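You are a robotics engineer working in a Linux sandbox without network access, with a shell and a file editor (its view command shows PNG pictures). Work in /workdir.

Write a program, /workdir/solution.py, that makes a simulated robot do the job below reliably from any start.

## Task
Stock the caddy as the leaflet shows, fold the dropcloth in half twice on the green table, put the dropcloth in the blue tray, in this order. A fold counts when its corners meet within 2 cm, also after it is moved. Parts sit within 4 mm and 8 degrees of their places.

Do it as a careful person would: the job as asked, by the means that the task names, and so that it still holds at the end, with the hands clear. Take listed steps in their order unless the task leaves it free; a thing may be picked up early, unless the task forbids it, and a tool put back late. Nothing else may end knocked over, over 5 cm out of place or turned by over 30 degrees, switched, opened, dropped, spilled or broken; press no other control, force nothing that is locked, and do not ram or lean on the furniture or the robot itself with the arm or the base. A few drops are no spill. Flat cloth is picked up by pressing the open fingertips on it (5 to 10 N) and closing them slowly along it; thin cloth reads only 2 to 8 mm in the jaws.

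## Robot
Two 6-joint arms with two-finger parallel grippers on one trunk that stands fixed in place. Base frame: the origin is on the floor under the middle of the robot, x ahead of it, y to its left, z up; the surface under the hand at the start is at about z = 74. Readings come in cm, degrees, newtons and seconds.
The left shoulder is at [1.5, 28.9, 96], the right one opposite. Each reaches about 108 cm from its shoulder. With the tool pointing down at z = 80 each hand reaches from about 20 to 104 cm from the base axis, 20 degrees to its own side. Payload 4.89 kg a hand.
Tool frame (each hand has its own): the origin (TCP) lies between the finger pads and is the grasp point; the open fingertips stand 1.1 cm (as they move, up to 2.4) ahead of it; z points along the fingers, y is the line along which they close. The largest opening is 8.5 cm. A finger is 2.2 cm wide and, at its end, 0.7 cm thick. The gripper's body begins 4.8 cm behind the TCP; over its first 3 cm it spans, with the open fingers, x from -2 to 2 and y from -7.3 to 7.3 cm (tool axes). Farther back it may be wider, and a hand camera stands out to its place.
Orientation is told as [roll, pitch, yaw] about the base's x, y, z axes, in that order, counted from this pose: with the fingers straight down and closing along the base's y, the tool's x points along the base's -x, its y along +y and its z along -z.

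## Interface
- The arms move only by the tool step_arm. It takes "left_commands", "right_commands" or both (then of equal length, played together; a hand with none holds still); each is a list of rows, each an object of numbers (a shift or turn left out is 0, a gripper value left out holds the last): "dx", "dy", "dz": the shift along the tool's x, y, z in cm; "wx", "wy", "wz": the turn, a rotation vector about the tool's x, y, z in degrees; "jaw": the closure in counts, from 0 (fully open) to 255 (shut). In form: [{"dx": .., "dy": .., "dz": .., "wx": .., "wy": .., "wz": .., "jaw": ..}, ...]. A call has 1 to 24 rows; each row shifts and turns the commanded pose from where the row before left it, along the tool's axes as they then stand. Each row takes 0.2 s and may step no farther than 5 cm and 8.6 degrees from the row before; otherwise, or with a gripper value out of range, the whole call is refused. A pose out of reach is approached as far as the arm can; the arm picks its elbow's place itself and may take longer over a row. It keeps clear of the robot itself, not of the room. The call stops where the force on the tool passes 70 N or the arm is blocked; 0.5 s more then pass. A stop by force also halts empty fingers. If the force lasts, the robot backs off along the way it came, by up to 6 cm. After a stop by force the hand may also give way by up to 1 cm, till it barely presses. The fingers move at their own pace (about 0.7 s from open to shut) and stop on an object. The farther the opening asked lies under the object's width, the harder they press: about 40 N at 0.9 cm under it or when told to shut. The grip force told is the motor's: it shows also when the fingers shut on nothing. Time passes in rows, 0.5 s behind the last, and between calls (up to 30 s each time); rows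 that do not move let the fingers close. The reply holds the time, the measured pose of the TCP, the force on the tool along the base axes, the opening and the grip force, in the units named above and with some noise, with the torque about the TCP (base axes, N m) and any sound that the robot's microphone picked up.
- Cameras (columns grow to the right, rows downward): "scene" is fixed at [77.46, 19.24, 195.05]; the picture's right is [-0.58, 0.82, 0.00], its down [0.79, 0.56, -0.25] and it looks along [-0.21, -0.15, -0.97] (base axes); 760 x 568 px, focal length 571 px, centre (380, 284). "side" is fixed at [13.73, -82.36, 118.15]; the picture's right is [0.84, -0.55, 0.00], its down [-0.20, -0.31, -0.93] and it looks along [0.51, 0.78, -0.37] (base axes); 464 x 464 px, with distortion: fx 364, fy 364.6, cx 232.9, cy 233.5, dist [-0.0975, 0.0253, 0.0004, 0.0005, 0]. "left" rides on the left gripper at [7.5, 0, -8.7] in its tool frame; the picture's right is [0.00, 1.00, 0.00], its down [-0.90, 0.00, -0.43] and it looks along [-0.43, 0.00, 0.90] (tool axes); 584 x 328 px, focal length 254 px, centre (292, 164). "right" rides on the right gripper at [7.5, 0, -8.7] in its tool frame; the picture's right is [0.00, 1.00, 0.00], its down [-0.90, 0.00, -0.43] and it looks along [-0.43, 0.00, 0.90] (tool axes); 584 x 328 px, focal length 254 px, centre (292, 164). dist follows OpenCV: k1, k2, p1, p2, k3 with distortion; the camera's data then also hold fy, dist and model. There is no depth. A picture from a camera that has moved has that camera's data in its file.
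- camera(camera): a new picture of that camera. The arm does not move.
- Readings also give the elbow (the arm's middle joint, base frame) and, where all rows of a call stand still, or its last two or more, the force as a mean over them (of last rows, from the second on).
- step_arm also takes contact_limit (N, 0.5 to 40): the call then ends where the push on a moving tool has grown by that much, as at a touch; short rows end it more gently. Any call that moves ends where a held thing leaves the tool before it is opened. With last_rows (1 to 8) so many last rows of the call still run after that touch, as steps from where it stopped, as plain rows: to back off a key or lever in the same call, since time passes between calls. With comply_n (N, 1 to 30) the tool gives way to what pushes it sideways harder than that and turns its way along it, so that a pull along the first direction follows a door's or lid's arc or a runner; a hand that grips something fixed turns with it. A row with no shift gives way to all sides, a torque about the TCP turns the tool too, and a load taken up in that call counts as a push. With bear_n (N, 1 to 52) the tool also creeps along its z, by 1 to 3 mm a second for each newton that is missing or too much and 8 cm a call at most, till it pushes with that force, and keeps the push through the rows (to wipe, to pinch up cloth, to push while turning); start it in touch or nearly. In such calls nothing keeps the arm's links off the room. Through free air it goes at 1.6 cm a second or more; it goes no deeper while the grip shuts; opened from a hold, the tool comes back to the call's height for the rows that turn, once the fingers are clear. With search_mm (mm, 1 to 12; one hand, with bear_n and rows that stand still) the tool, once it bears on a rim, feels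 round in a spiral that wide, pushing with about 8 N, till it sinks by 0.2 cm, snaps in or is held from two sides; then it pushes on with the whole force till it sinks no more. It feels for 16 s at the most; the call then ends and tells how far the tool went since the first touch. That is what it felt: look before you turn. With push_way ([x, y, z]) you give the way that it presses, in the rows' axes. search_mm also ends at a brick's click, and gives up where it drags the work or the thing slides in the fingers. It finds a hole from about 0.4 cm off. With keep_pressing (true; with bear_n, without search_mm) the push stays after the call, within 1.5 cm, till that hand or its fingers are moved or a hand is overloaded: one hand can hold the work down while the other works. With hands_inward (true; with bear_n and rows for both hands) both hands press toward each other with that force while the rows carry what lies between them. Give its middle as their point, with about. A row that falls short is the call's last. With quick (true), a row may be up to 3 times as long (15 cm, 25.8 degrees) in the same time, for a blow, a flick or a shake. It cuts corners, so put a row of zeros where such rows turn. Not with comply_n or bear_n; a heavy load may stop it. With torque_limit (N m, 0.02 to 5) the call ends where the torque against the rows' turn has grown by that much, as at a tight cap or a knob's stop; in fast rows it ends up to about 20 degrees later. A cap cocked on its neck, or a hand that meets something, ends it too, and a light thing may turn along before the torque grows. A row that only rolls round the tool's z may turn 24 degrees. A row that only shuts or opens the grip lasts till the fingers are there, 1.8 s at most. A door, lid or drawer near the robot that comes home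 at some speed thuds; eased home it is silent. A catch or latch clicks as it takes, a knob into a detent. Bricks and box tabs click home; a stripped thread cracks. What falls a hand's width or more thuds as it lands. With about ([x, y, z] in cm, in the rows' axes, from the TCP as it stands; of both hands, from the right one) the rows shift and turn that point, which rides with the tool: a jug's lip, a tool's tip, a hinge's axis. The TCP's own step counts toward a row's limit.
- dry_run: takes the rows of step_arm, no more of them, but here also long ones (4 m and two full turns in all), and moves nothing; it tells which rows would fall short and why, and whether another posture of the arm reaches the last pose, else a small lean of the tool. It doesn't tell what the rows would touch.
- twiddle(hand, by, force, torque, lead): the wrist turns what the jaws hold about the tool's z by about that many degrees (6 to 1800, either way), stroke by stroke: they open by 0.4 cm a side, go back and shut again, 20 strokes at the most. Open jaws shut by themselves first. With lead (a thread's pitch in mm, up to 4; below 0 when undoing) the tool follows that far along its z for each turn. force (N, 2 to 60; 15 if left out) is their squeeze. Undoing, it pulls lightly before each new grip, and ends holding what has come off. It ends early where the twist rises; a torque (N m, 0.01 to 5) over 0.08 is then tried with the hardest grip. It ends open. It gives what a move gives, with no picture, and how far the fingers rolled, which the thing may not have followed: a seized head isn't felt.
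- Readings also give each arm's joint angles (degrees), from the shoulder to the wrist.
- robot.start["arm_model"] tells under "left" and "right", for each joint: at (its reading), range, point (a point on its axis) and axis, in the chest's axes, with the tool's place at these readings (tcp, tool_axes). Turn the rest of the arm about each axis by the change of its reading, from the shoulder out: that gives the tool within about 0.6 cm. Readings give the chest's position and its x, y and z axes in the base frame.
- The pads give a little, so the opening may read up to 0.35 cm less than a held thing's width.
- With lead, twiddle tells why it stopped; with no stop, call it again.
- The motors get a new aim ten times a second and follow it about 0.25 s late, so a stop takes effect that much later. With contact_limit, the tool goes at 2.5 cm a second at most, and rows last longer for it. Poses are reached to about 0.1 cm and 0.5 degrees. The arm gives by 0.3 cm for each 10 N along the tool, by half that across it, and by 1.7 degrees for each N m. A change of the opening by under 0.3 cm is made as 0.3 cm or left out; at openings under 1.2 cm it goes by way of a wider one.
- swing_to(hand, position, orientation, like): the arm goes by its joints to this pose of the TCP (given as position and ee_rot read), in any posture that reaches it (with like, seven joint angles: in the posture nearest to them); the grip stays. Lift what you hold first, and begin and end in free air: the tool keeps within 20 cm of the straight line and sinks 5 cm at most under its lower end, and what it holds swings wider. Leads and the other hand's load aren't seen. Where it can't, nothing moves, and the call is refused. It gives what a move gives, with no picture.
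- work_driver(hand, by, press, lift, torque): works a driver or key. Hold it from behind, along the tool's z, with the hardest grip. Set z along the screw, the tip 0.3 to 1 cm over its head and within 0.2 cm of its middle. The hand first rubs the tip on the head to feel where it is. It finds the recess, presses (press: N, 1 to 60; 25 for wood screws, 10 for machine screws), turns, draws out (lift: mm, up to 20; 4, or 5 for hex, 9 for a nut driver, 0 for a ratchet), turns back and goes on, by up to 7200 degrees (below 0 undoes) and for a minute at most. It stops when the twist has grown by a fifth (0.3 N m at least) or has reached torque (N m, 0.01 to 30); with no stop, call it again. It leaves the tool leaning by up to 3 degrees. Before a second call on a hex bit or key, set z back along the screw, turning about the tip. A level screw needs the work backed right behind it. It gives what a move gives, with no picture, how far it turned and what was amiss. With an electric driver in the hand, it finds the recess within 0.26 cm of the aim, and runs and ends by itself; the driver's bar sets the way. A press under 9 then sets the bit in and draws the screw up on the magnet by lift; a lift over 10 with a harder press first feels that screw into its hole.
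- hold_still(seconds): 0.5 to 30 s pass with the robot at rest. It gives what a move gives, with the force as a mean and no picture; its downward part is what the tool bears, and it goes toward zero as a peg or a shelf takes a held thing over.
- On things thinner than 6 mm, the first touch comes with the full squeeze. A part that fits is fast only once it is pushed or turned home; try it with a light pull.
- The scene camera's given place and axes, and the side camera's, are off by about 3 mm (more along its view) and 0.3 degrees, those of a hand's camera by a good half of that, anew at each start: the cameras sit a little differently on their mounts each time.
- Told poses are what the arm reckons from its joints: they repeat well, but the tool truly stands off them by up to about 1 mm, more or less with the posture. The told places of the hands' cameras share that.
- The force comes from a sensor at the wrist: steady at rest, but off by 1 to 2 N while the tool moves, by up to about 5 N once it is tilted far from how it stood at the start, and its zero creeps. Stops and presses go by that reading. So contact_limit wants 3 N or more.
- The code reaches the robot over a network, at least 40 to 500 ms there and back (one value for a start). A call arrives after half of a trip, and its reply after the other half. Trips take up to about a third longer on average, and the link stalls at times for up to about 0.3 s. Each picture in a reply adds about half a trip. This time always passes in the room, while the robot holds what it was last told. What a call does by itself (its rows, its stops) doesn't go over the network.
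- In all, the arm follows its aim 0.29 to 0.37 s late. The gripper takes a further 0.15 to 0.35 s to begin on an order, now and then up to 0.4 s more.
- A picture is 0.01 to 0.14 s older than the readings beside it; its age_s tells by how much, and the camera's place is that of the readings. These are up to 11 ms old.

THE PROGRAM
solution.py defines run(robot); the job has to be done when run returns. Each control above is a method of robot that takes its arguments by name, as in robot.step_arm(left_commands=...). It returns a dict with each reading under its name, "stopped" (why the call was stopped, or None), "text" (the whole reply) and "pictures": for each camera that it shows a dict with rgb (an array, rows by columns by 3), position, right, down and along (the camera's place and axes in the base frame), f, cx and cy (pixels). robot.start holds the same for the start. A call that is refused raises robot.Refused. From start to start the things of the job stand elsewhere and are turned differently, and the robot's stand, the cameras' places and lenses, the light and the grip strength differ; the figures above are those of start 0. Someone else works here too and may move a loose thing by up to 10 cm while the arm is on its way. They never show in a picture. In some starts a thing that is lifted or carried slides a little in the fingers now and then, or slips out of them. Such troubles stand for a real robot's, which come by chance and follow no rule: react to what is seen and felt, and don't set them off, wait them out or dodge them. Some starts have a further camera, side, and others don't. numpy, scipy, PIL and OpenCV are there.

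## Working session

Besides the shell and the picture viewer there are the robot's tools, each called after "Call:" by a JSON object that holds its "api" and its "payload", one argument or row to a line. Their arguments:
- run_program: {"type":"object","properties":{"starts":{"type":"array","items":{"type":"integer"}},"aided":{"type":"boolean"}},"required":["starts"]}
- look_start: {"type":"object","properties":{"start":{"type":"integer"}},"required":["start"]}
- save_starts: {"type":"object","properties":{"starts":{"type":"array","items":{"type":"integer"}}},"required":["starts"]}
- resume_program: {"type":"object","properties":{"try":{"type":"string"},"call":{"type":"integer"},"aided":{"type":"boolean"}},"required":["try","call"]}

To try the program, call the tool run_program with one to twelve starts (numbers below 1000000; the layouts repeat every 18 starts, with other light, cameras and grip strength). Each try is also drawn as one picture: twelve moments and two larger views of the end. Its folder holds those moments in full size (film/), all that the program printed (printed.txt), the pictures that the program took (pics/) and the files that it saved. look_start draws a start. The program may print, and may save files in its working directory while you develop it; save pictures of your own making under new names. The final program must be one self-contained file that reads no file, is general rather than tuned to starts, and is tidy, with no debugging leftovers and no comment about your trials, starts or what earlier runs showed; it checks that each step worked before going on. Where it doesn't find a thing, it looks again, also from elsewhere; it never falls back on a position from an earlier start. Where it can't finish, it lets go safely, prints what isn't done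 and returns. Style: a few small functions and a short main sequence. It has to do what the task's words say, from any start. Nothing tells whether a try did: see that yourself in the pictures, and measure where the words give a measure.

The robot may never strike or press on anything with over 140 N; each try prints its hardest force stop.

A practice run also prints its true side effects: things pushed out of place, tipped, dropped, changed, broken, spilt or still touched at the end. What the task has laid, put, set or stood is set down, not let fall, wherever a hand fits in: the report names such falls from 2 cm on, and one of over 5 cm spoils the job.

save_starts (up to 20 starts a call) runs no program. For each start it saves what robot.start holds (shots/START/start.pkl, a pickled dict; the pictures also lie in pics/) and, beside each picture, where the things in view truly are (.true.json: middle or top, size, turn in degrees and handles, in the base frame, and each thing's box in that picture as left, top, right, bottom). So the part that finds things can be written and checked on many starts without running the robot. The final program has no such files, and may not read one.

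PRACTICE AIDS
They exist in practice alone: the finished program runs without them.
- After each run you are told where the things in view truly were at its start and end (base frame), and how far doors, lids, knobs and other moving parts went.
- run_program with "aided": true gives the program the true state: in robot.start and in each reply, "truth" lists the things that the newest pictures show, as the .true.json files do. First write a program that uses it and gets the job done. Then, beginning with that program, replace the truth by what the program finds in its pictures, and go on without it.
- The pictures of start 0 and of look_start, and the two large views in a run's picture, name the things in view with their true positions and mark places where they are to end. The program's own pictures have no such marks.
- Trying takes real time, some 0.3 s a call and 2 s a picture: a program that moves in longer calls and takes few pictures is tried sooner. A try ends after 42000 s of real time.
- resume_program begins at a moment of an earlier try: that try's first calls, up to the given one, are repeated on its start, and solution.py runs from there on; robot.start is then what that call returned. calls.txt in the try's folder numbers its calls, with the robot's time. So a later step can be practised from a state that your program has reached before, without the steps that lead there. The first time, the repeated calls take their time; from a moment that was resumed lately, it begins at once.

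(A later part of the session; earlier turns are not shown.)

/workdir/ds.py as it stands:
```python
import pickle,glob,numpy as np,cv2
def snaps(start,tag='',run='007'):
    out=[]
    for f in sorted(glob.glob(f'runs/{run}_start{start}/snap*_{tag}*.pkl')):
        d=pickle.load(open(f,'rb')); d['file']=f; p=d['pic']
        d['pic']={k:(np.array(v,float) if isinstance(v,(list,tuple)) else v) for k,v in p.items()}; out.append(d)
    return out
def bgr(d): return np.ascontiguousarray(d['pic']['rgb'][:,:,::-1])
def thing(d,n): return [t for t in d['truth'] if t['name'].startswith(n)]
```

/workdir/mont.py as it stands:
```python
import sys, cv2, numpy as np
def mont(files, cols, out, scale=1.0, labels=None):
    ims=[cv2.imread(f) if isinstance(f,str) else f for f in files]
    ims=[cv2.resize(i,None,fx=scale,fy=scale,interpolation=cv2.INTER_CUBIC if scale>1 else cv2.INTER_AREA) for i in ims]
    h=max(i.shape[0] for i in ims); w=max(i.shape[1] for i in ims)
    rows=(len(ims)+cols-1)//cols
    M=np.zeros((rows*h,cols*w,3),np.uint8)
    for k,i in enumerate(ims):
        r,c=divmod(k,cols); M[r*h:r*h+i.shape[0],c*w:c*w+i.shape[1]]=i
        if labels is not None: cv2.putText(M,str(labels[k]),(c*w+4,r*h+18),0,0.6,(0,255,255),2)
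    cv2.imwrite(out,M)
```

```bash
cd /workdir && cat dev.py t32.py t52.py t53.py t45.py; cat fake.py t51.py; python3 t52.py 026 108 109 110 111 114 117 118 120 121 122 123 124
```

```text
# dev hooks
import pickle as _pk, time as _tm, sys as _sys, builtins as _bi
np.set_printoptions(precision=2,suppress=True,linewidth=200)
_LOG=open('log.txt','w',buffering=1); _T0=_tm.time(); _N=[0]
def _f(x):
    if isinstance(x,(float,np.floating)): return f'{x:.2f}'
    if isinstance(x,(list,tuple)): return '('+' '.join(map(_f,x))+')'
    return str(x)
def _who():
    f=_sys._getframe(2); n=[]
    while f and len(n)<2:
        c=f.f_code.co_name
        if c not in('send','follow','go','move','feel','grip','look','view','_look','<listcomp>','rise'): n.append(c)
        f=f.f_back
    return n[0]
def note(*a):
    if isinstance(a[0],dict) and 'stopped' in a[0]:
        r=a[0]
        for h in a[1]: _bi.print('  >',_who(),h[0],len(a[1][h]),r[h+'_position'],r[h+'_ee_rot'],'F',r[h+'_ft_force'],'w',r[h+'_grip_width'],r[h+'_grip_force'],'t',r['time_s'],round(_tm.time()-_T0),(r['stopped'] or '')[:110],file=_LOG)
    else: _bi.print(*map(_f,a),file=_LOG)
def print(*a): _bi.print(*a); note('PRINT',*a)
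def _look(self,hand):
    r=self.robot.camera(camera=hand); d=r['pictures'][hand]; _N[0]+=1; tag=_who(); self.truth=r.get('truth')
    _pk.dump(dict(pic=d,truth=r.get('truth'),tcp=tuple(self.pose(hand)),w=self.width(hand),tag=tag,hand=hand,err=self.camera_error[hand]),open(f'snap{_N[0]:03d}_{tag}.pkl','wb'))
    note('  snap',_N[0],tag,hand[0])
    return Picture(d,self.pose(hand),self.width(hand)).correct(self.camera_error[hand])
Arms.look=_look
_reaches=Arms.reaches
def _r(self,ways):
    ok=_reaches(self,ways)
    if not ok: note('  unreachable',[(h[0],[p.place for p in w]) for h,w in ways.items()])
    return ok
Arms.reaches=_r
exec(open('dv.py').read())
import sys,re
LAY=pickle.load(open('layouts.pkl','rb'))
def states(s,run):
    b=bench_at(*LAY[s%18][0][:2]); out=[]; cur=[]
    log=open(f'runs/{run}_start{s}/log.txt').read().split('\n')
    files={int(re.search(r'snap(\d+)',f).group(1)):f for f in glob.glob(f'runs/{run}_start{s}/snap*.pkl')}
    for l in log:
        if l.startswith('  snap') and 'look_down' in l: cur.append(int(l.split()[1]))
        elif l.startswith('tray'): cur=[]
        elif l.startswith('sheet'): out.append([cur,[],'']); cur=[]
        elif l.startswith('PLAN') and out:
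            out[-1][1]=[vec(*map(float,m.split())) for m in re.findall(r'\[([^\]]*)\]',l[:l.index(')')])]; out[-1][2]=l.split()[1][:7]
    return b,[([pickle.load(open(files[k],'rb')) for k in ks],m,n) for ks,m,n in out]
if __name__=='__main__':
    rows=[]; lo,hi=map(int,sys.argv[2].split('-')); cell=float(sys.argv[3])
    for s in map(int,sys.argv[4:]):
        b,St=states(s,sys.argv[1]); ims=[]
        for ds,marks,name in St[lo:hi]:
            pics=[P(d) for d in ds]; sh=see_cloth(pics,b); c=[t for d in ds for t in thing(d,'dropcloth')]
            ims.append(show_sheet(pics,b,sh,c[0]['own_corners'] if c else None,half=(30,32),cell=cell,marks=marks)); cv2.putText(ims[-1],f'{s} {name}',(4,30),0,0.45,(255,255,255))
        ims+=[ims[0]*0]*(hi-lo-len(ims)); rows.append(np.hstack(ims))
    cv2.imwrite('v/a.png',np.vstack(rows))
import re,sys,numpy as np
run=sys.argv[1]
def arrs(l): return [np.array(list(map(float,m.split()))) for m in re.findall(r'\[([^\]]*)\]',l)]
def cl(l): return np.array([list(map(float,m.split())) for m in re.findall(r'\(([-\d. ]+)\)',l)[:4]])
for s in sys.argv[2:]:
    L=open(f'runs/{run}_start{s}/log.txt').read().split('\n'); print('==',s); row=''; c=None; sn=0
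    for i,l in enumerate(L):
        if l.startswith('  snap'): sn=l.split()[1]
        if l.startswith('CLOTH seen'): c=cl(l); op=l.split('))')[1].split()[0]; row+=' open %s'%op; print(row); row=''
        if l.startswith('PINCH') and c is not None:
            m=re.match(r'PINCH \(\((\w) \[([^\]]*)\] (\S+) (\S+)',l); xy=np.array(list(map(float,m.group(2).split()))); d=np.linalg.norm(c[:,:2]-xy,axis=1)
            row+='%s c%d(%.1f,next %.0f) yaw%4.0f w%s'%(m.group(1),d.argmin(),d.min(),np.sort(d)[1],float(m.group(3)),m.group(4))
        if l.startswith('TAUT'): row+=' taut %s/%s'%tuple(l.split()[1:3])
        if l.startswith('CLOTH taut') or l.startswith('CLOTH shaken'): row+=' %s#%s z%s'%(l.split()[1][0],sn,np.round(cl(l)[:,2]-74).astype(int).tolist())
        if l.startswith('RELEASE'): row+=' rel '+''.join(re.findall(r'\((\w) \[',l))
        if l.startswith('PRINT'): row+=' !'+l[6:50]
        if l.startswith('STATE'): row+=l.strip()+' '
    print(row)
import re,sys,numpy as np
np.set_printoptions(precision=1,suppress=True,linewidth=200)
def cl(l): return np.array([list(map(float,m.split())) for m in re.findall(r'\(([-\d. ]+)\)',l)[:4]])
for s in sys.argv[2:]:
    L=open(f'runs/{sys.argv[1]}_start{s}/log.txt').read().split('\n'); hang=None
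    for l in L:
        if l.startswith('CLOTH taut'): hang=cl(l)
        if l.startswith('PLAN spreading'): P=np.array([list(map(float,m.split())) for m in re.findall(r'\[([^\]]*)\]',l)]); 
        if l.startswith('CLOTH seen') and hang is not None:
            c=cl(l); top=np.sort(np.argsort(-hang[:,2])[:2])
            if top[1]-top[0]==2:
                low=[k for k in range(4) if k not in top]; x=P[-2:,0].mean()
                print(s,'held',top,'start x %.0f'%P[2:4,0].mean(),*['| c%d hang dx %.1f z %.0f -> back %.0f y %.0f z %.1f'%(k,hang[k,0]-hang[top,0].mean(),hang[k,2]-74,x-c[k,0],c[k,1]-P[-2:,1].mean(),c[k,2]-74) for k in low])
            hang=None
exec(open('dv.py').read())
import sys
# usage: ncols zoom run:snap ...  full frames
ims=[]; z=float(sys.argv[2])
for a in sys.argv[3:]:
    run,ns=a.split(':')
    for n in ns.split(','):
        f=glob.glob(f'runs/{run}*/snap{int(n):03d}*.pkl')[0]; d=pickle.load(open(f,'rb')); im=bgr(d); p=P(d)
        im=(255*(im/255)**0.75).astype(np.uint8); im=cv2.resize(im,None,fx=z,fy=z,interpolation=cv2.INTER_AREA if z<1 else cv2.INTER_CUBIC)
        for t in thing(d,'dropcloth'):
            for u,v in p.pixels(np.array(t['own_corners'])): cv2.circle(im,(int(u*z),int(v*z)),3,(255,0,255),1)
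        cv2.putText(im,'%s %s %s %s w%.2f'%(run[-3:],n,d['tag'],d['hand'][0],d['w']),(4,14),0,0.5,(255,255,255)); ims.append(im)
n=int(sys.argv[1])
while len(ims)%n: ims.append(ims[0]*0)
cv2.imwrite('v/a.png',np.vstack([np.hstack(ims[i:i+n]) for i in range(0,len(ims),n)]))
exec(open('dv.py').read())
import sys
AM=pickle.load(open('shots/0/start.pkl','rb'))['arm_model']; LAY=pickle.load(open('layouts.pkl','rb'))
J=[0,1,3,4,5,6]
def rot(a,t):
    K=np.array([[0,-a[2],a[1]],[a[2],0,-a[0]],[-a[1],a[0],0]]); return np.eye(3)+np.sin(t)*K+(1-np.cos(t))*K@K
def fk(h,q):
    m=AM[h]; R=np.eye(3); p=np.zeros(3); ax=[]; pt=[]
    for k,j in enumerate(J):
        a=unit(np.array(m['axis'][j])); c=np.array(m['point'][j])+(0,0,96); ax.append(R@a); pt.append(R@c+p)
        r=rot(a,np.radians(q[k]-m['at'][j])); p=p+R@(c-r@c); R=R@r
    return R@(np.array(m['tcp'])+(0,0,96))+p,R@np.array(m['tool_axes']).T,np.array(ax),np.array(pt)
def ik(h,q,pose):
    rg=np.array(AM[h]['range'])[J]
    for _ in range(12):
        p,R,ax,pt=fk(h,q); e=np.r_[pose.place-p,30*Rotation.from_matrix(pose.axes@R.T).as_rotvec()]
        if norm(e)<0.05: break
        Jc=np.r_[np.cross(ax,p-pt).T,30*ax.T]
        q=np.clip(q+np.degrees(np.linalg.solve(Jc.T@Jc+0.05*np.eye(6),Jc.T@e)).clip(-15,15),rg[:,0],rg[:,1])
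    return q,norm(e)<0.3
def track(h,q,a,b):
    n=1+int(max(norm(b.place-a.place)/8,norm(turn_between(a.axes,b.axes))/15))
    for k in range(n):
        q,ok=ik(h,q,between(a,b,(k+1)/n))
        if not ok: return q,False
    return q,True
VERB=False
def truth(*a): return np.zeros((4,3))
def note(*a):
    if VERB and isinstance(a[0],str) and a[0] in('PLAN',): print('  ',*[np.round(x,0) if isinstance(x,float) else x for x in a[1:]])
def step_pose(P,row): return compose(P,Pose(vec(*[row.get(n,0) for n in('dx','dy','dz')]),turn(vec(*[row.get(n,0) for n in('wx','wy','wz')]))))
class Fake:
    class Refused(Exception): pass
    def __init__(s):
        s.q={h:np.array(AM[h]['at'])[J] for h in HANDS}; s.P={h:Pose(*fk(h,s.q[h])[:2]) for h in HANDS}; s.w={LEFT:8.5,RIGHT:8.5}; s.start=s.read(); s.fails=[]; s.rows=0
    def read(s):
        r={'stopped':None}
        for h,p in s.P.items():
            r[h+'_position']=p.place; r[h+'_ee_rot']=Rotation.from_matrix(p.axes@np.diag([-1.,1,-1])).as_euler('xyz',degrees=True); r[h+'_ft_force']=[0,0,max(0,33*(74-p.place[2]-p.axes[2,2]*fingertip(s.w[h])))]; r[h+'_grip_width']=max(s.w[h],0.3); r[h+'_grip_force']=30
        return r
    def dry_run(s,**k):
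        for h in HANDS:
            P,q=s.P[h],s.q[h]; rows=k.get(h+'_commands',[])
            if len(rows)>24 or sum(norm(vec(r['dx'],r['dy'],r['dz'])) for r in rows)>400: print('REFUSED'); raise s.Refused()
            for i,row in enumerate(rows):
                N=step_pose(P,row); q,ok=track(h,q,P,N); P=N
                if not ok: s.fails.append((h[0],i,np.round(N.place).tolist(),np.round(q).tolist())); return {'text':'short'}
        return {'text':'ok'}
    def camera(s,camera): return {'pictures':{camera:S0['pic']}}
    def step_arm(s,**k):
        for h in HANDS:
            for row in k.get(h+'_commands',[]):
                N=step_pose(s.P[h],row); s.q[h],ok=ik(h,s.q[h],N); s.P[h]=N
                if 'jaw' in row: s.w[h]=8.52-0.0334*row['jaw']
            assert len(k.get(h+'_commands',[]))<=24
        s.rows+=max(len(k.get(h+'_commands',[])) for h in HANDS)+3
        r=s.read()
        if VERB: print('   ',*[(np.round(spread_out(s.P[h],vec(0,0,fingertip(s.w[h])))-(0,0,74),1).tolist(),np.round(r[h+'_ee_rot']).astype(int).tolist()) for h in HANDS if h+'_commands' in k],round(s.w[LEFT],1),*[x for x in k if 'comm' not in x])
        return r
S0=snaps(25,'',run='011')[0]
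def poly(*c):
    c=[vec(*p) for p in c]; o=np.concatenate([np.linspace(a,b,int(norm(a-b)/0.2),endpoint=False) for a,b in zip(c,c[1:]+c[:1])])
    return Sheet(o,abs(cv2.contourArea(o.astype(np.float32))),o.mean(0),find_tips(o),True)
def rect(mid,lx,ly,yaw=0): return poly(*[placed(vec(i*lx/2,j*ly/2,0),mid,yaw)[:2] for i,j in((-1,-1),(1,-1),(1,1),(-1,1))])
def bench_of(k):
    c,T=LAY[k]; b=bench_at(*c[:2]); t=[t for t in T if 'tray' in t['name']][0]
    b.tray=Solid(vec(*t['top'][:2]),wrap(t['yaw']+90,180),vec(14.3,10.3),2,TABLE,TABLE+4)
    b.parts=leaflet_parts(np.random.rand(4,3))
    for p in b.parts: p.seated=True
    return b,np.array([t for t in T if t['name']=='dropcloth'][0]['own_corners'])[:,:2]
exec(open('fake.py').read())
import traceback
def peek(*a): pass
VERB='v' in sys.argv
def attempt(name,f,*a):
    R.fails.clear(); n=R.rows; t=time.process_time(); R.cpu=0
    try: r=f(*a); print(' ',name,'ok(%d) %ds cpu%.1f;'%(len(R.fails),round((R.rows-n)*0.2),time.process_time()-t-R.cpu),end=''); return r
    except Setback as e: print(name,'FAILED',e,len(R.fails),R.fails[:3]); raise
def timed(f):
    def g(s,**k):
        t=time.process_time(); r=f(s,**k); s.cpu=getattr(s,'cpu',0)+time.process_time()-t; return r
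    return g
Fake.dry_run=timed(Fake.dry_run); Fake.step_arm=timed(Fake.step_arm)
def past(h):
    for back in (23,42): look_down(arms,{OTHER[h]:vec(max(fingertips_of(arms,h)[0][0]-back,30),lane(b)+SIDE[OTHER[h]]*5)},54)
def both(): look_down(arms,{h:vec(b.caddy[0]+8,lane(b)+SIDE[h]*15) for h in HANDS},50)
def pull_taut(arms): return present_hold(arms,HANDS).span
def step(name,h,rel,inw,edge=None):
    global short_edges
    past(h); hx=fingertips_of(arms,h)[0]
    short_edges=lambda s,held: [] if edge is None else [(hx+rel,unit(-vec(*rel)),toward(heading(-vec(*rel))+edge))]
    r=attempt(name,spread,arms,b,Sheet(None,0,0,[Tip(hx+rel,toward(inw),1,0.3)],True),h,True)
    return np.array([fingertips_of(arms,x)[0] for x in HANDS])
for k in [int(a) for a in sys.argv[1:] if a.isdigit()]:
  try:
    b,c=bench_of(k); R=Fake(); arms=Arms(R); print('\nLAYOUT',k,b.caddy[:2],'lane %.0f'%(lane(b)-b.caddy[1]),b.tray.xy-b.caddy[:2],b.tray.yaw,end=''); both()
    sh=Sheet(None,0,0,[Tip(c[i],unit(c.mean(0)-c[i]),1,0.3) for i in(3,1)],True)
    park(arms,b,RIGHT); attempt('trail',handle,arms,b,trailing_plans(arms,b,sh))
    step('diag',LEFT,vec(-36,-22),30); let_go_of_cloth(arms,[LEFT])
    if 'long' in sys.argv: step('long',RIGHT,vec(-28,33),-30); let_go_of_cloth(arms,[RIGHT]); ends=step('edge',LEFT,vec(-27,-12),40,-90); let_go_of_cloth(arms,[LEFT]); h=RIGHT
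    else:
        step('edge',RIGHT,vec(-25,18),10,90); let_go_of_cloth(arms,[RIGHT]); ends=step('edge2',LEFT,vec(-3,-31),130,90); let_go_of_cloth(arms,[RIGHT]); h=LEFT
    d=toward(heading(ends[0]-ends[1])-90); end=np.mean(ends,0)
    past(h); let_go_of_cloth(arms,[h]); both()
    hem=find_hem(rect(end-d*21,46,35,heading(d))); print(' hem',(hem-b.corner).round().tolist(),end='')
    attempt('F1',fold_lengthwise,arms,b,hem); m=np.mean([fingertips_of(arms,x)[0] for x in HANDS],0); both()
    attempt('F2',fold_across,arms,b,folded_corners(rect(m-(12.5,0),25.5,35.3),1)); m=np.mean([fingertips_of(arms,x)[0] for x in HANDS],0); both()
    print(' at',(m-b.caddy[:2]).round(),end=''); park(arms,b,RIGHT)
    attempt('carry',handle,arms,b,carrying_plans(b,folded_corners(rect(m-(9,0),18,25.7),2)),10); let_go_of_cloth(arms,[LEFT])
  except Setback: print(traceback.format_exc()[-300:],R.fails[-2:])
== 108
 open 0.18
STATE 0 False l c3(4.0,next 9) yaw  47 w0.24 open 0.33
r c1(3.6,next 15) yaw -71 w0.32 taut 45.16/3.15 t#51 z[17, 44, 27, 34] s#52 z[18, 44, 21, 33] rel l open 0.51
l c3(4.5,next 25) yaw  11 w0.32 taut 47.34/2.15 t#55 z[22, 44, 17, 46] s#56 z[21, 44, 17, 46] rel r open 0.44
r c2(3.8,next 17) yaw -64 w0.24 taut 39.23/1.70 t#59 z[34, 26, 48, 54] s#60 z[34, 22, 48, 54] rel l open 0.38
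l c0(4.2,next 17) yaw 104 w0.20 taut 55.00/2.55 t#63 z[48, 26, 48, 24] s#64 z[48, 28, 48, 25] rel r open 0.47
r c3(4.1,next 18) yaw  37 w0.24 taut 29.94/0.90 t#67 z[48, 8, 4, 48] rel l open 0.78
l c0(2.0,next 31) yaw 104 w0.28 taut 30.54/2.15 t#70 z[51, 8, 4, 48] rel r open 0.77
 rel l open 0.78
STATE 0 True l c0(12.9,next 25) yaw  86 w0.24 rel lr open 0.51
STATE 1 False ERR1 1.10 l c0(22.6,next 23) yaw -47 w0.32 open 0.23
r c2(3.7,next 4) yaw -87 w0.36 taut 34.82/2.55 t#86 z[34, 38, 49, 48] s#87 z[34, 38, 49, 48] rel l open 0.29

== 109
 open 0.17
STATE 0 False l c3(3.7,next 9) yaw  70 w0.40 open 0.34
r c1(4.1,next 9) yaw -67 w0.23 taut 50.03/2.90 t#51 z[42, 40, 20, 40] s#52 z[42, 40, 21, 40] rel l open 0.39
l c2(4.0,next 18) yaw 124 w0.23 taut 28.75/2.90 t#55 z[2, 48, 49, 4] rel r open 0.89
 rel l open 0.90
STATE 0 True l c2(17.5,next 25) yaw  92 w0.29 rel lr open 0.51
STATE 1 True ERR1 0.71 l c1(29.0,next 29) yaw  -0 w0.56 rel lr open 0.26
STATE 2 True ERR2 0.99  !dropcloth: there is no room to handle the cl open 0.26
STATE 2 True ERR2 0.99  !dropcloth: there is no room to handle the cl open 0.26
STATE 2 True ERR2 0.99  !dropcloth: there is no room to handle the cl open 0.26
STATE 2 True ERR2 0.99  !dropcloth: there is no room to handle the cl open 0.26
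STATE 2 True ERR2 0.99  !dropcloth: there is no room to handle the cl open 0.26
STATE 2 True ERR2 0.99  !dropcloth: there is no room to handle the cl open 0.26
STATE 2 True ERR2 0.99  !dropcloth: there is no room to handle the cl open 0.26
STATE 2 True ERR2 0.99  !dropcloth: there is no room to handle the cl open 0.26
STATE 2 True ERR2 0.99  !dropcloth: there is no room to handle the cl open 0.26
STATE 2 True ERR2 0.99  !dropcloth: there is no room to handle the cl open 0.26
STATE 2 True ERR2 0.99  !dropcloth: there is no room to handle the cl open 0.26
STATE 2 True ERR2 0.99  !dropcloth: there is no room to handle the cl open 0.26
STATE 2 True ERR2 0.99  !dropcloth: there is no room to handle the cl open 0.26
STATE 2 True ERR2 0.99  !dropcloth: there is no room to handle the cl open 0.26
STATE 2 True ERR2 0.99  !dropcloth: there is no room to handle the cl open 0.26
STATE 2 True ERR2 0.99  !dropcloth: there is no room to handle the cl open 0.26
STATE 2 True ERR2 0.99  !dropcloth: there is no room to handle the cl open 0.26
STATE 2 True ERR2 0.99  !dropcloth: there is no room to handle the cl open 0.26
STATE 2 True ERR2 0.99  !dropcloth: there is no room to handle the cl open 0.26
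STATE 2 True ERR2 0.99  !dropcloth: there is no room to handle the cl open 0.26
STATE 2 True ERR2 0.99  !dropcloth: there is no room to handle the cl
== 110
 open 0.17
STATE 0 False l c3(4.4,next 8) yaw  40 w0.32 open 0.31
 !dropcloth: there is no room to handle the cl rel l open 0.25
STATE 0 False l c3(2.3,next 10) yaw  -8 w0.40 open 0.26
 !dropcloth: there is no room to handle the cl rel l open 0.22
STATE 0 False l c0(4.6,next 7) yaw  -7 w0.21 open 0.32
 !dropcloth: there is no room to handle the cl rel l open 0.23
STATE 0 False l c0(4.5,next 10) yaw -21 w0.57 open 0.27
 !dropcloth: there is no room to handle the cl rel l open 0.20
STATE 0 False l c2(3.6,next 7) yaw  90 w0.53 open 0.33
 !dropcloth: there is no room to handle the cl rel l open 0.25
STATE 0 False l c2(9.4,next 10) yaw  15 w0.44 open 0.26
 !dropcloth: there is no room to handle the cl rel l open 0.15
STATE 0 False l c1(3.9,next 4) yaw 110 w0.53 open 0.21
 !dropcloth: there is no room to handle the cl rel l open 0.15
STATE 0 False l c3(0.6,next 10) yaw  36 w0.27 open 0.26

== 111
 !tape roll: the fingers did not get hold of i !tape roll: stopped in row 9 (right hand): th open 0.15
STATE 0 False l c3(4.2,next 7) yaw  69 w0.43 open 0.27
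r c1(4.4,next 15) yaw -64 w0.24 taut 47.30/2.80 t#64 z[20, 40, 20, 40] s#65 z[22, 40, 20, 40] rel l open 0.42
l c2(3.8,next 13) yaw 127 w0.24 taut 27.54/2.25 t#68 z[7, 48, 49, 4] rel r open 0.71
r c0(4.8,next 24) yaw -43 w0.51 taut 50.68/2.50 t#71 z[40, 17, 42, 25] s#72 z[40, 17, 42, 26] rel r open 0.43
r c3(4.1,next 14) yaw -77 w0.24 taut 40.44/2.70 t#75 z[14, 14, 42, 40] s#76 z[14, 18, 42, 40] rel r open 0.66
r c3(5.1,next 22) yaw  48 w0.35 taut 42.91/5.50 t#79 z[23, 16, 42, 41] s#80 z[24, 20, 42, 41] rel l open 0.56
l c1(3.1,next 13) yaw  44 w0.32 taut 44.26/3.20 t#83 z[24, 38, 15, 42] s#84 z[23, 38, 15, 41] rel r open 0.41
r c0(3.9,next 9) yaw -72 w0.24 taut 35.83/2.35 t#87 z[49, 46, 22, 21] s#88 z[49, 46, 25, 23] rel l open 0.62
l c3(3.6,next 25) yaw  -6 w0.24 taut 25.97/3.10 t#91 z[49, 8, 5, 48] rel r open 0.65
r c1(4.8,next 24) yaw -36 w0.35 taut 49.27/2.85 t#94 z[16, 40, 25, 42] s#95 z[15, 40, 25, 42] rel r open 0.44

== 114
 open 0.17
STATE 0 False l c3(4.4,next 8) yaw  49 w0.36 open 0.28
 !dropcloth: there is no room to handle the cl rel l open 0.24
STATE 0 False l c3(4.2,next 11) yaw-149 w0.31 open 0.20
 !dropcloth: there is no room to handle the cl rel l open 0.19
STATE 0 False l c2(4.2,next 4) yaw  28 w0.23 open 0.26
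 !dropcloth: there is no room to handle the cl rel l open 0.20
STATE 0 False l c0(8.9,next 12) yaw  31 w0.23 open 0.28
 !dropcloth: there is no room to handle the cl rel l open 0.20
STATE 0 False l c0(4.7,next 9) yaw  22 w0.44 open 0.34
 !dropcloth: there is no room to handle the cl rel l open 0.20
STATE 0 False l c3(6.8,next 8) yaw -10 w0.44 open 0.17
 !dropcloth: there is no room to handle the cl rel l open 0.15
STATE 0 False l c3(1.2,next 2) yaw  43 w0.36 open 0.20
 !dropcloth: there is no room to handle the cl rel l open 0.23
STATE 0 False l c2(4.6,next 5) yaw  46 w0.23 open 0.31
 !dropcloth: there is no room to handle the cl rel l open 0.25
STATE 0 False l c3(3.9,next 13) yaw  70 w0.23 open 0.45
 !dropcloth: there is no room to handle the cl rel l open 0.19
STATE 0 False l c2(3.5,next 6) yaw  59 w0.39 open 0.18

== 117
 open 0.16
STATE 0 False l c3(4.4,next 6) yaw  35 w0.47 open 0.34
r c1(4.0,next 13) yaw -60 w0.23 taut 49.17/1.80 t#52 z[17, 41, 19, 41] s#53 z[19, 41, 21, 41] rel l open 0.52
l c2(4.0,next 15) yaw 129 w0.23 taut 28.89/2.40 t#56 z[6, 49, 49, 4] rel r open 0.86
 rel l open 0.88
STATE 0 True l c2(19.2,next 25) yaw  98 w0.23 rel lr open 0.51
STATE 1 True ERR1 0.93 l c3(29.3,next 29) yaw   0 w0.51 rel lr open 0.26
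STATE 2 True ERR2 1.42 l c0(20.6,next 21) yaw -91 w0.39 rel l
== 118
 open 0.15
STATE 0 False l c3(4.2,next 7) yaw  66 w0.24 open 0.28
r c1(4.4,next 14) yaw -58 w0.24 taut 49.23/1.80 t#52 z[16, 40, 20, 37] s#53 z[20, 40, 20, 37] rel l open 0.54
l c0(4.0,next 14) yaw  80 w0.24 taut 43.07/1.60 t#56 z[40, 40, 14, 14] s#57 z[40, 40, 14, 14] rel r open 0.81
r c2(3.9,next 32) yaw -45 w0.24 taut 55.00/2.45 t#60 z[40, 18, 40, 18] s#61 z[40, 20, 40, 20] rel l open 0.44
l c1(3.6,next 20) yaw 137 w0.24 taut 28.89/1.60 t#64 z[5, 48, 48, 11] rel r open 0.63
r c3(4.6,next 22) yaw -18 w0.64 taut 48.79/2.35 t#67 z[25, 40, 18, 40] s#68 z[25, 40, 17, 40] rel r open 0.44
r c0(3.9,next 16) yaw -69 w0.24 taut 40.16/2.15 t#71 z[41, 40, 14, 13] s#72 z[41, 40, 16, 13] rel r open 0.67
r c2(4.1,next 23) yaw   5 w0.24 taut 33.39/1.80 t#75 z[20, 48, 41, 14] rel l open 0.47
l c3(3.8,next 10) yaw -12 w0.24 taut 33.14/1.85 t#78 z[20, 20, 51, 49] rel r open 0.59

== 120
 open 0.19
STATE 0 False l c3(3.9,next 7) yaw  56 w1.00 open 0.27
r c1(3.7,next 16) yaw -70 w0.24 taut 49.17/2.90 t#52 z[19, 41, 19, 41] s#53 z[23, 41, 23, 41] rel l open 0.45
l c2(4.1,next 11) yaw 126 w0.24 taut 29.01/2.30 t#56 z[6, 49, 48, 4] rel r open 0.86
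 rel l open 0.88
STATE 0 True l c2(19.4,next 25) yaw  96 w0.24 rel lr open 0.54
STATE 1 False ERR1 5.04 l c3(3.1,next 4) yaw  41 w0.28 open 0.24
r c0(7.0,next 13) yaw -39 w0.32 taut 35.47/2.70 t#76 z[35, 31, 49, 50] s#77 z[35, 31, 49, 50] rel l open 0.33
l c1(2.5,next 9) yaw-107 w0.32 taut 18.81/11.60 t#80 z[51, 51, 27, 30] s#81 z[50, 51, 27, 29] !dropcloth: there is no room to handle the cl rel lr open 0.24
STATE 0 False l c3(5.6,next 14) yaw -35 w0.32 open 0.37
r c1(4.0,next 10) yaw -51 w0.24 taut 53.33/2.55 t#86 z[26, 41, 14, 43] s#87 z[26, 41, 19, 43] rel l open 0.61
l c2(4.1,next 24) yaw 141 w0.24 taut 30.91/2.95 t#90 z[7, 49, 49, 4] rel r open 0.84
 rel l open 0.86
STATE 0 True l c2(18.5,next 25) yaw 100 w0.24 rel lr open 0.53
STATE 1 False ERR1 4.86 
== 121
 open 0.16
STATE 0 False l c3(4.4,next 9) yaw  10 w0.32 open 0.31
r c1(3.6,next 22) yaw -51 w0.28 taut 49.71/2.55 t#53 z[17, 41, 20, 41] s#54 z[17, 41, 22, 41] rel l open 0.49
l c0(4.1,next 18) yaw  64 w0.24 taut 41.63/4.20 t#57 z[40, 41, 12, 13] s#58 z[40, 41, 13, 15] rel r open 0.71
r c3(3.8,next 23) yaw  -5 w0.24 taut 29.09/1.00 t#61 z[48, 12, 5, 48] rel l open 0.63
l c1(7.7,next 21) yaw  35 w0.32 taut 47.24/2.20 t#64 z[16, 38, 27, 42] s#65 z[21, 37, 28, 42] rel l open 0.46
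l c2(4.1,next 12) yaw  66 w0.20 taut 42.15/1.25 t#68 z[14, 13, 42, 41] s#69 z[15, 13, 42, 41] rel l open 0.68
l c0(4.5,next 22) yaw  -7 w0.24 taut 33.07/1.50 t#72 z[44, 13, 21, 49] rel r open 0.49
r c2(10.2,next 17) yaw -29 w0.44 taut 37.81/2.30 t#75 z[52, 38, 42, 22] s#76 z[51, 38, 42, 28] rel r open 0.40
r c2(3.8,next 12) yaw  -4 w0.32 taut 43.37/2.30 t#79 z[39, 30, 42, 17] s#80 z[38, 29, 42, 20] rel r open 0.36
r c3(3.1,next 16) yaw  65 w0.36 taut 24.90/2.20 t#83 z[52, 28, 12, 48] s#84 z[53, 31, 15, 48] rel l open 0.37

== 122
 open 0.18
STATE 0 False l c3(4.2,next 5) yaw  64 w0.41 open 0.30
r c1(4.2,next 15) yaw -62 w0.22 taut 50.68/3.35 t#52 z[17, 41, 21, 42] s#53 z[18, 41, 21, 43] rel l open 0.49
l c3(4.4,next 23) yaw  -0 w0.33 taut 53.03/2.90 t#56 z[23, 41, 19, 40] s#57 z[24, 41, 19, 40] rel r open 0.50
r c2(3.8,next 23) yaw -76 w0.22 taut 39.61/2.80 t#60 z[36, 21, 48, 48] s#61 z[36, 22, 48, 48] rel l open 0.35
l c1(4.2,next 19) yaw 104 w0.33 taut 24.00/2.90 t#64 z[6, 49, 48, 12] s#65 z[6, 49, 48, 12] rel r open 0.57
r c3(8.1,next 20) yaw -35 w0.22 taut 47.14/3.15 t#68 z[27, 41, 28, 34] s#69 z[27, 41, 28, 34] rel l open 0.36
 !dropcloth: there is no room to handle the cl rel r open 0.24
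STATE 0 False l c1(3.6,next 6) yaw 127 w0.59 open 0.25

== 123
 open 0.18
STATE 0 False l c3(4.4,next 9) yaw  73 w0.28 open 0.33
r c1(3.8,next 17) yaw -45 w0.25 taut 48.85/2.95 t#51 z[16, 41, 21, 34] s#52 z[17, 41, 23, 34] rel l open 0.63
l c0(3.9,next 20) yaw  78 w0.25 taut 42.53/8.70 t#55 z[41, 41, 14, 13] s#56 z[41, 41, 15, 14] rel r open 0.74
r c3(4.2,next 24) yaw   3 w0.25 taut 27.09/1.30 t#59 z[49, 11, 4, 48] rel l open 0.61
l c1(7.4,next 20) yaw  46 w0.35 taut 47.75/2.75 t#62 z[16, 37, 27, 41] s#63 z[15, 37, 27, 41] rel l open 0.45
l c2(4.2,next 11) yaw  73 w0.20 taut 39.60/2.80 t#66 z[13, 14, 42, 41] s#67 z[15, 15, 42, 41] rel l open 0.69
l c0(1.4,next 23) yaw   1 w0.25 taut 32.71/2.30 t#70 z[46, 9, 18, 49] rel r open 0.51
r c1(4.0,next 10) yaw-114 w0.25 taut 37.18/4.35 t#73 z[43, 42, 14, 14] s#74 z[43, 42, 15, 16] rel r open 0.61
r c3(3.9,next 18) yaw  -0 w0.25 taut 31.70/3.00 t#77 z[52, 24, 14, 42] rel l open 0.46
l c2(3.8,next 11) yaw -19 w0.25 taut 35.97/3.00 t#80 z[19, 20, 50, 50] rel r open 0.66
r c1(4.1,next 25) yaw   4 w0.25 taut 27.48/2.60 t#83 z[4, 49, 50, 6] rel l rel r open 0.77
STATE 0 False l c3(3.4,next 27) yaw  50 w0.25 open 0.35

== 124
 !sample pot: stopped in row 8 (right hand): t open 0.18
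STATE 0 False l c3(4.3,next 7) yaw -32 w0.24 open 0.27
r c1(1.6,next 10) yaw -71 w0.24 taut 46.14/2.65 t#60 z[24, 46, 28, 43] s#61 z[23, 46, 28, 44] rel l open 0.56
l c3(4.4,next 32) yaw -18 w0.24 taut 52.52/2.50 t#64 z[21, 38, 17, 40] s#65 z[23, 38, 22, 40] rel r open 0.54
r c2(4.0,next 13) yaw -81 w0.24 taut 41.33/2.70 t#68 z[34, 12, 40, 40] s#69 z[34, 18, 40, 40] rel l open 0.38
l c1(3.7,next 18) yaw -10 w0.24 taut 29.06/2.00 t#72 z[4, 48, 48, 10] rel r open 0.67
r c3(6.3,next 22) yaw -33 w0.48 taut 49.97/3.05 t#75 z[26, 41, 17, 37] s#76 z[26, 41, 17, 37] rel r open 0.46
r c2(4.1,next 23) yaw  22 w0.27 taut 30.76/1.40 t#79 z[13, 49, 49, 4] rel l open 0.56
l c3(3.9,next 11) yaw 123 w0.24 taut 43.09/1.40 t#82 z[12, 13, 42, 41] s#83 z[12, 16, 42, 41] rel l open 0.72
l c1(2.0,next 22) yaw   2 w0.27 taut 30.64/1.25 t#86 z[7, 45, 50, 14] rel r open 0.54
r c0(4.2,next 14) yaw-107 w0.24 taut 37.95/8.55 t#89 z[41, 45, 13, 12] s#90 z[41, 45, 15, 12] rel r open 0.62
```

```bash
cd /workdir && cat dv.py && python3 t32.py 026 0-5 0.2 108 109 111 117 118 && cp v/a.png v/b.png && python3 t32.py 026 0-5 0.2 120 121 122 123 124
```

```text
import glob
def note(*a): pass
for f in sorted(glob.glob('/workdir/src/p[1-8]*.py')): exec(compile(open(f).read(),f,'exec'))
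from ds import *
from mont import mont
import time
np.set_printoptions(precision=2,suppress=True,linewidth=200)
def P(d,err=None): return Picture(d['pic'],Pose(*d['tcp']),d['w']).correct(d.get('err',np.zeros(6)) if err is None else err)
def draw(pic,edges,solids=(),gain=1,s=2,col=(0,0,255),im=None):
    if im is None: im=cv2.resize((np.clip(pic.rgb[:,:,::-1]*gain/255,0,1)**0.7*255).astype(np.uint8),None,fx=s,fy=s,interpolation=cv2.INTER_CUBIC)
    for u,v in pic.pixels(edges[pic.shows(edges[:,0],solids),0]): cv2.circle(im,(int(u*s*16-8),int(v*s*16-8)),10,col,-1,cv2.LINE_AA,4)
    return im
def bench_at(cx,cy): return Bench(vec(cx,cy,0),vec(cx-13.4,cy-19.9),vec(cx+35.8,cy+3),[])
def show_sheet(pics,bench,sheet=None,c=None,half=(30,36),cell=0.15,marks=()):
    grid=level_grid(bench.corner+(30,62),half,TABLE+0.2,cell)
    acc=np.zeros(grid.shape); n=np.zeros(grid.shape[:2])
    for p in pics:
        s=p.shows(grid); acc+=p.colours(grid)*s[...,None]; n+=s
    im=np.ascontiguousarray((acc/np.maximum(n,1)[...,None]).astype(np.uint8)[:,:,::-1])
    px=lambda xy:tuple(int(v) for v in ((xy[:2]-grid[0,0,:2])/cell)[::-1])
    if sheet:
        for q in sheet.outline[::3]: cv2.circle(im,px(q),0,(0,0,255))
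        for t in sheet.tips: cv2.line(im,px(t.xy),px(t.xy+3*t.inward),(255,0,0),1); cv2.putText(im,'%d'%(t.quality*100),px(t.xy-2*t.inward),0,0.4,(0,255,255))
        cv2.putText(im,'%d %s'%(sheet.area,sheet.whole),(4,14),0,0.45,(255,255,255))
    if c is not None:
        for k,q in enumerate(c): cv2.circle(im,px(vec(*q)),3,(255,0,255),1)
    for q in marks: cv2.circle(im,px(vec(*q)),6,(0,255,0),2)
    return im
```

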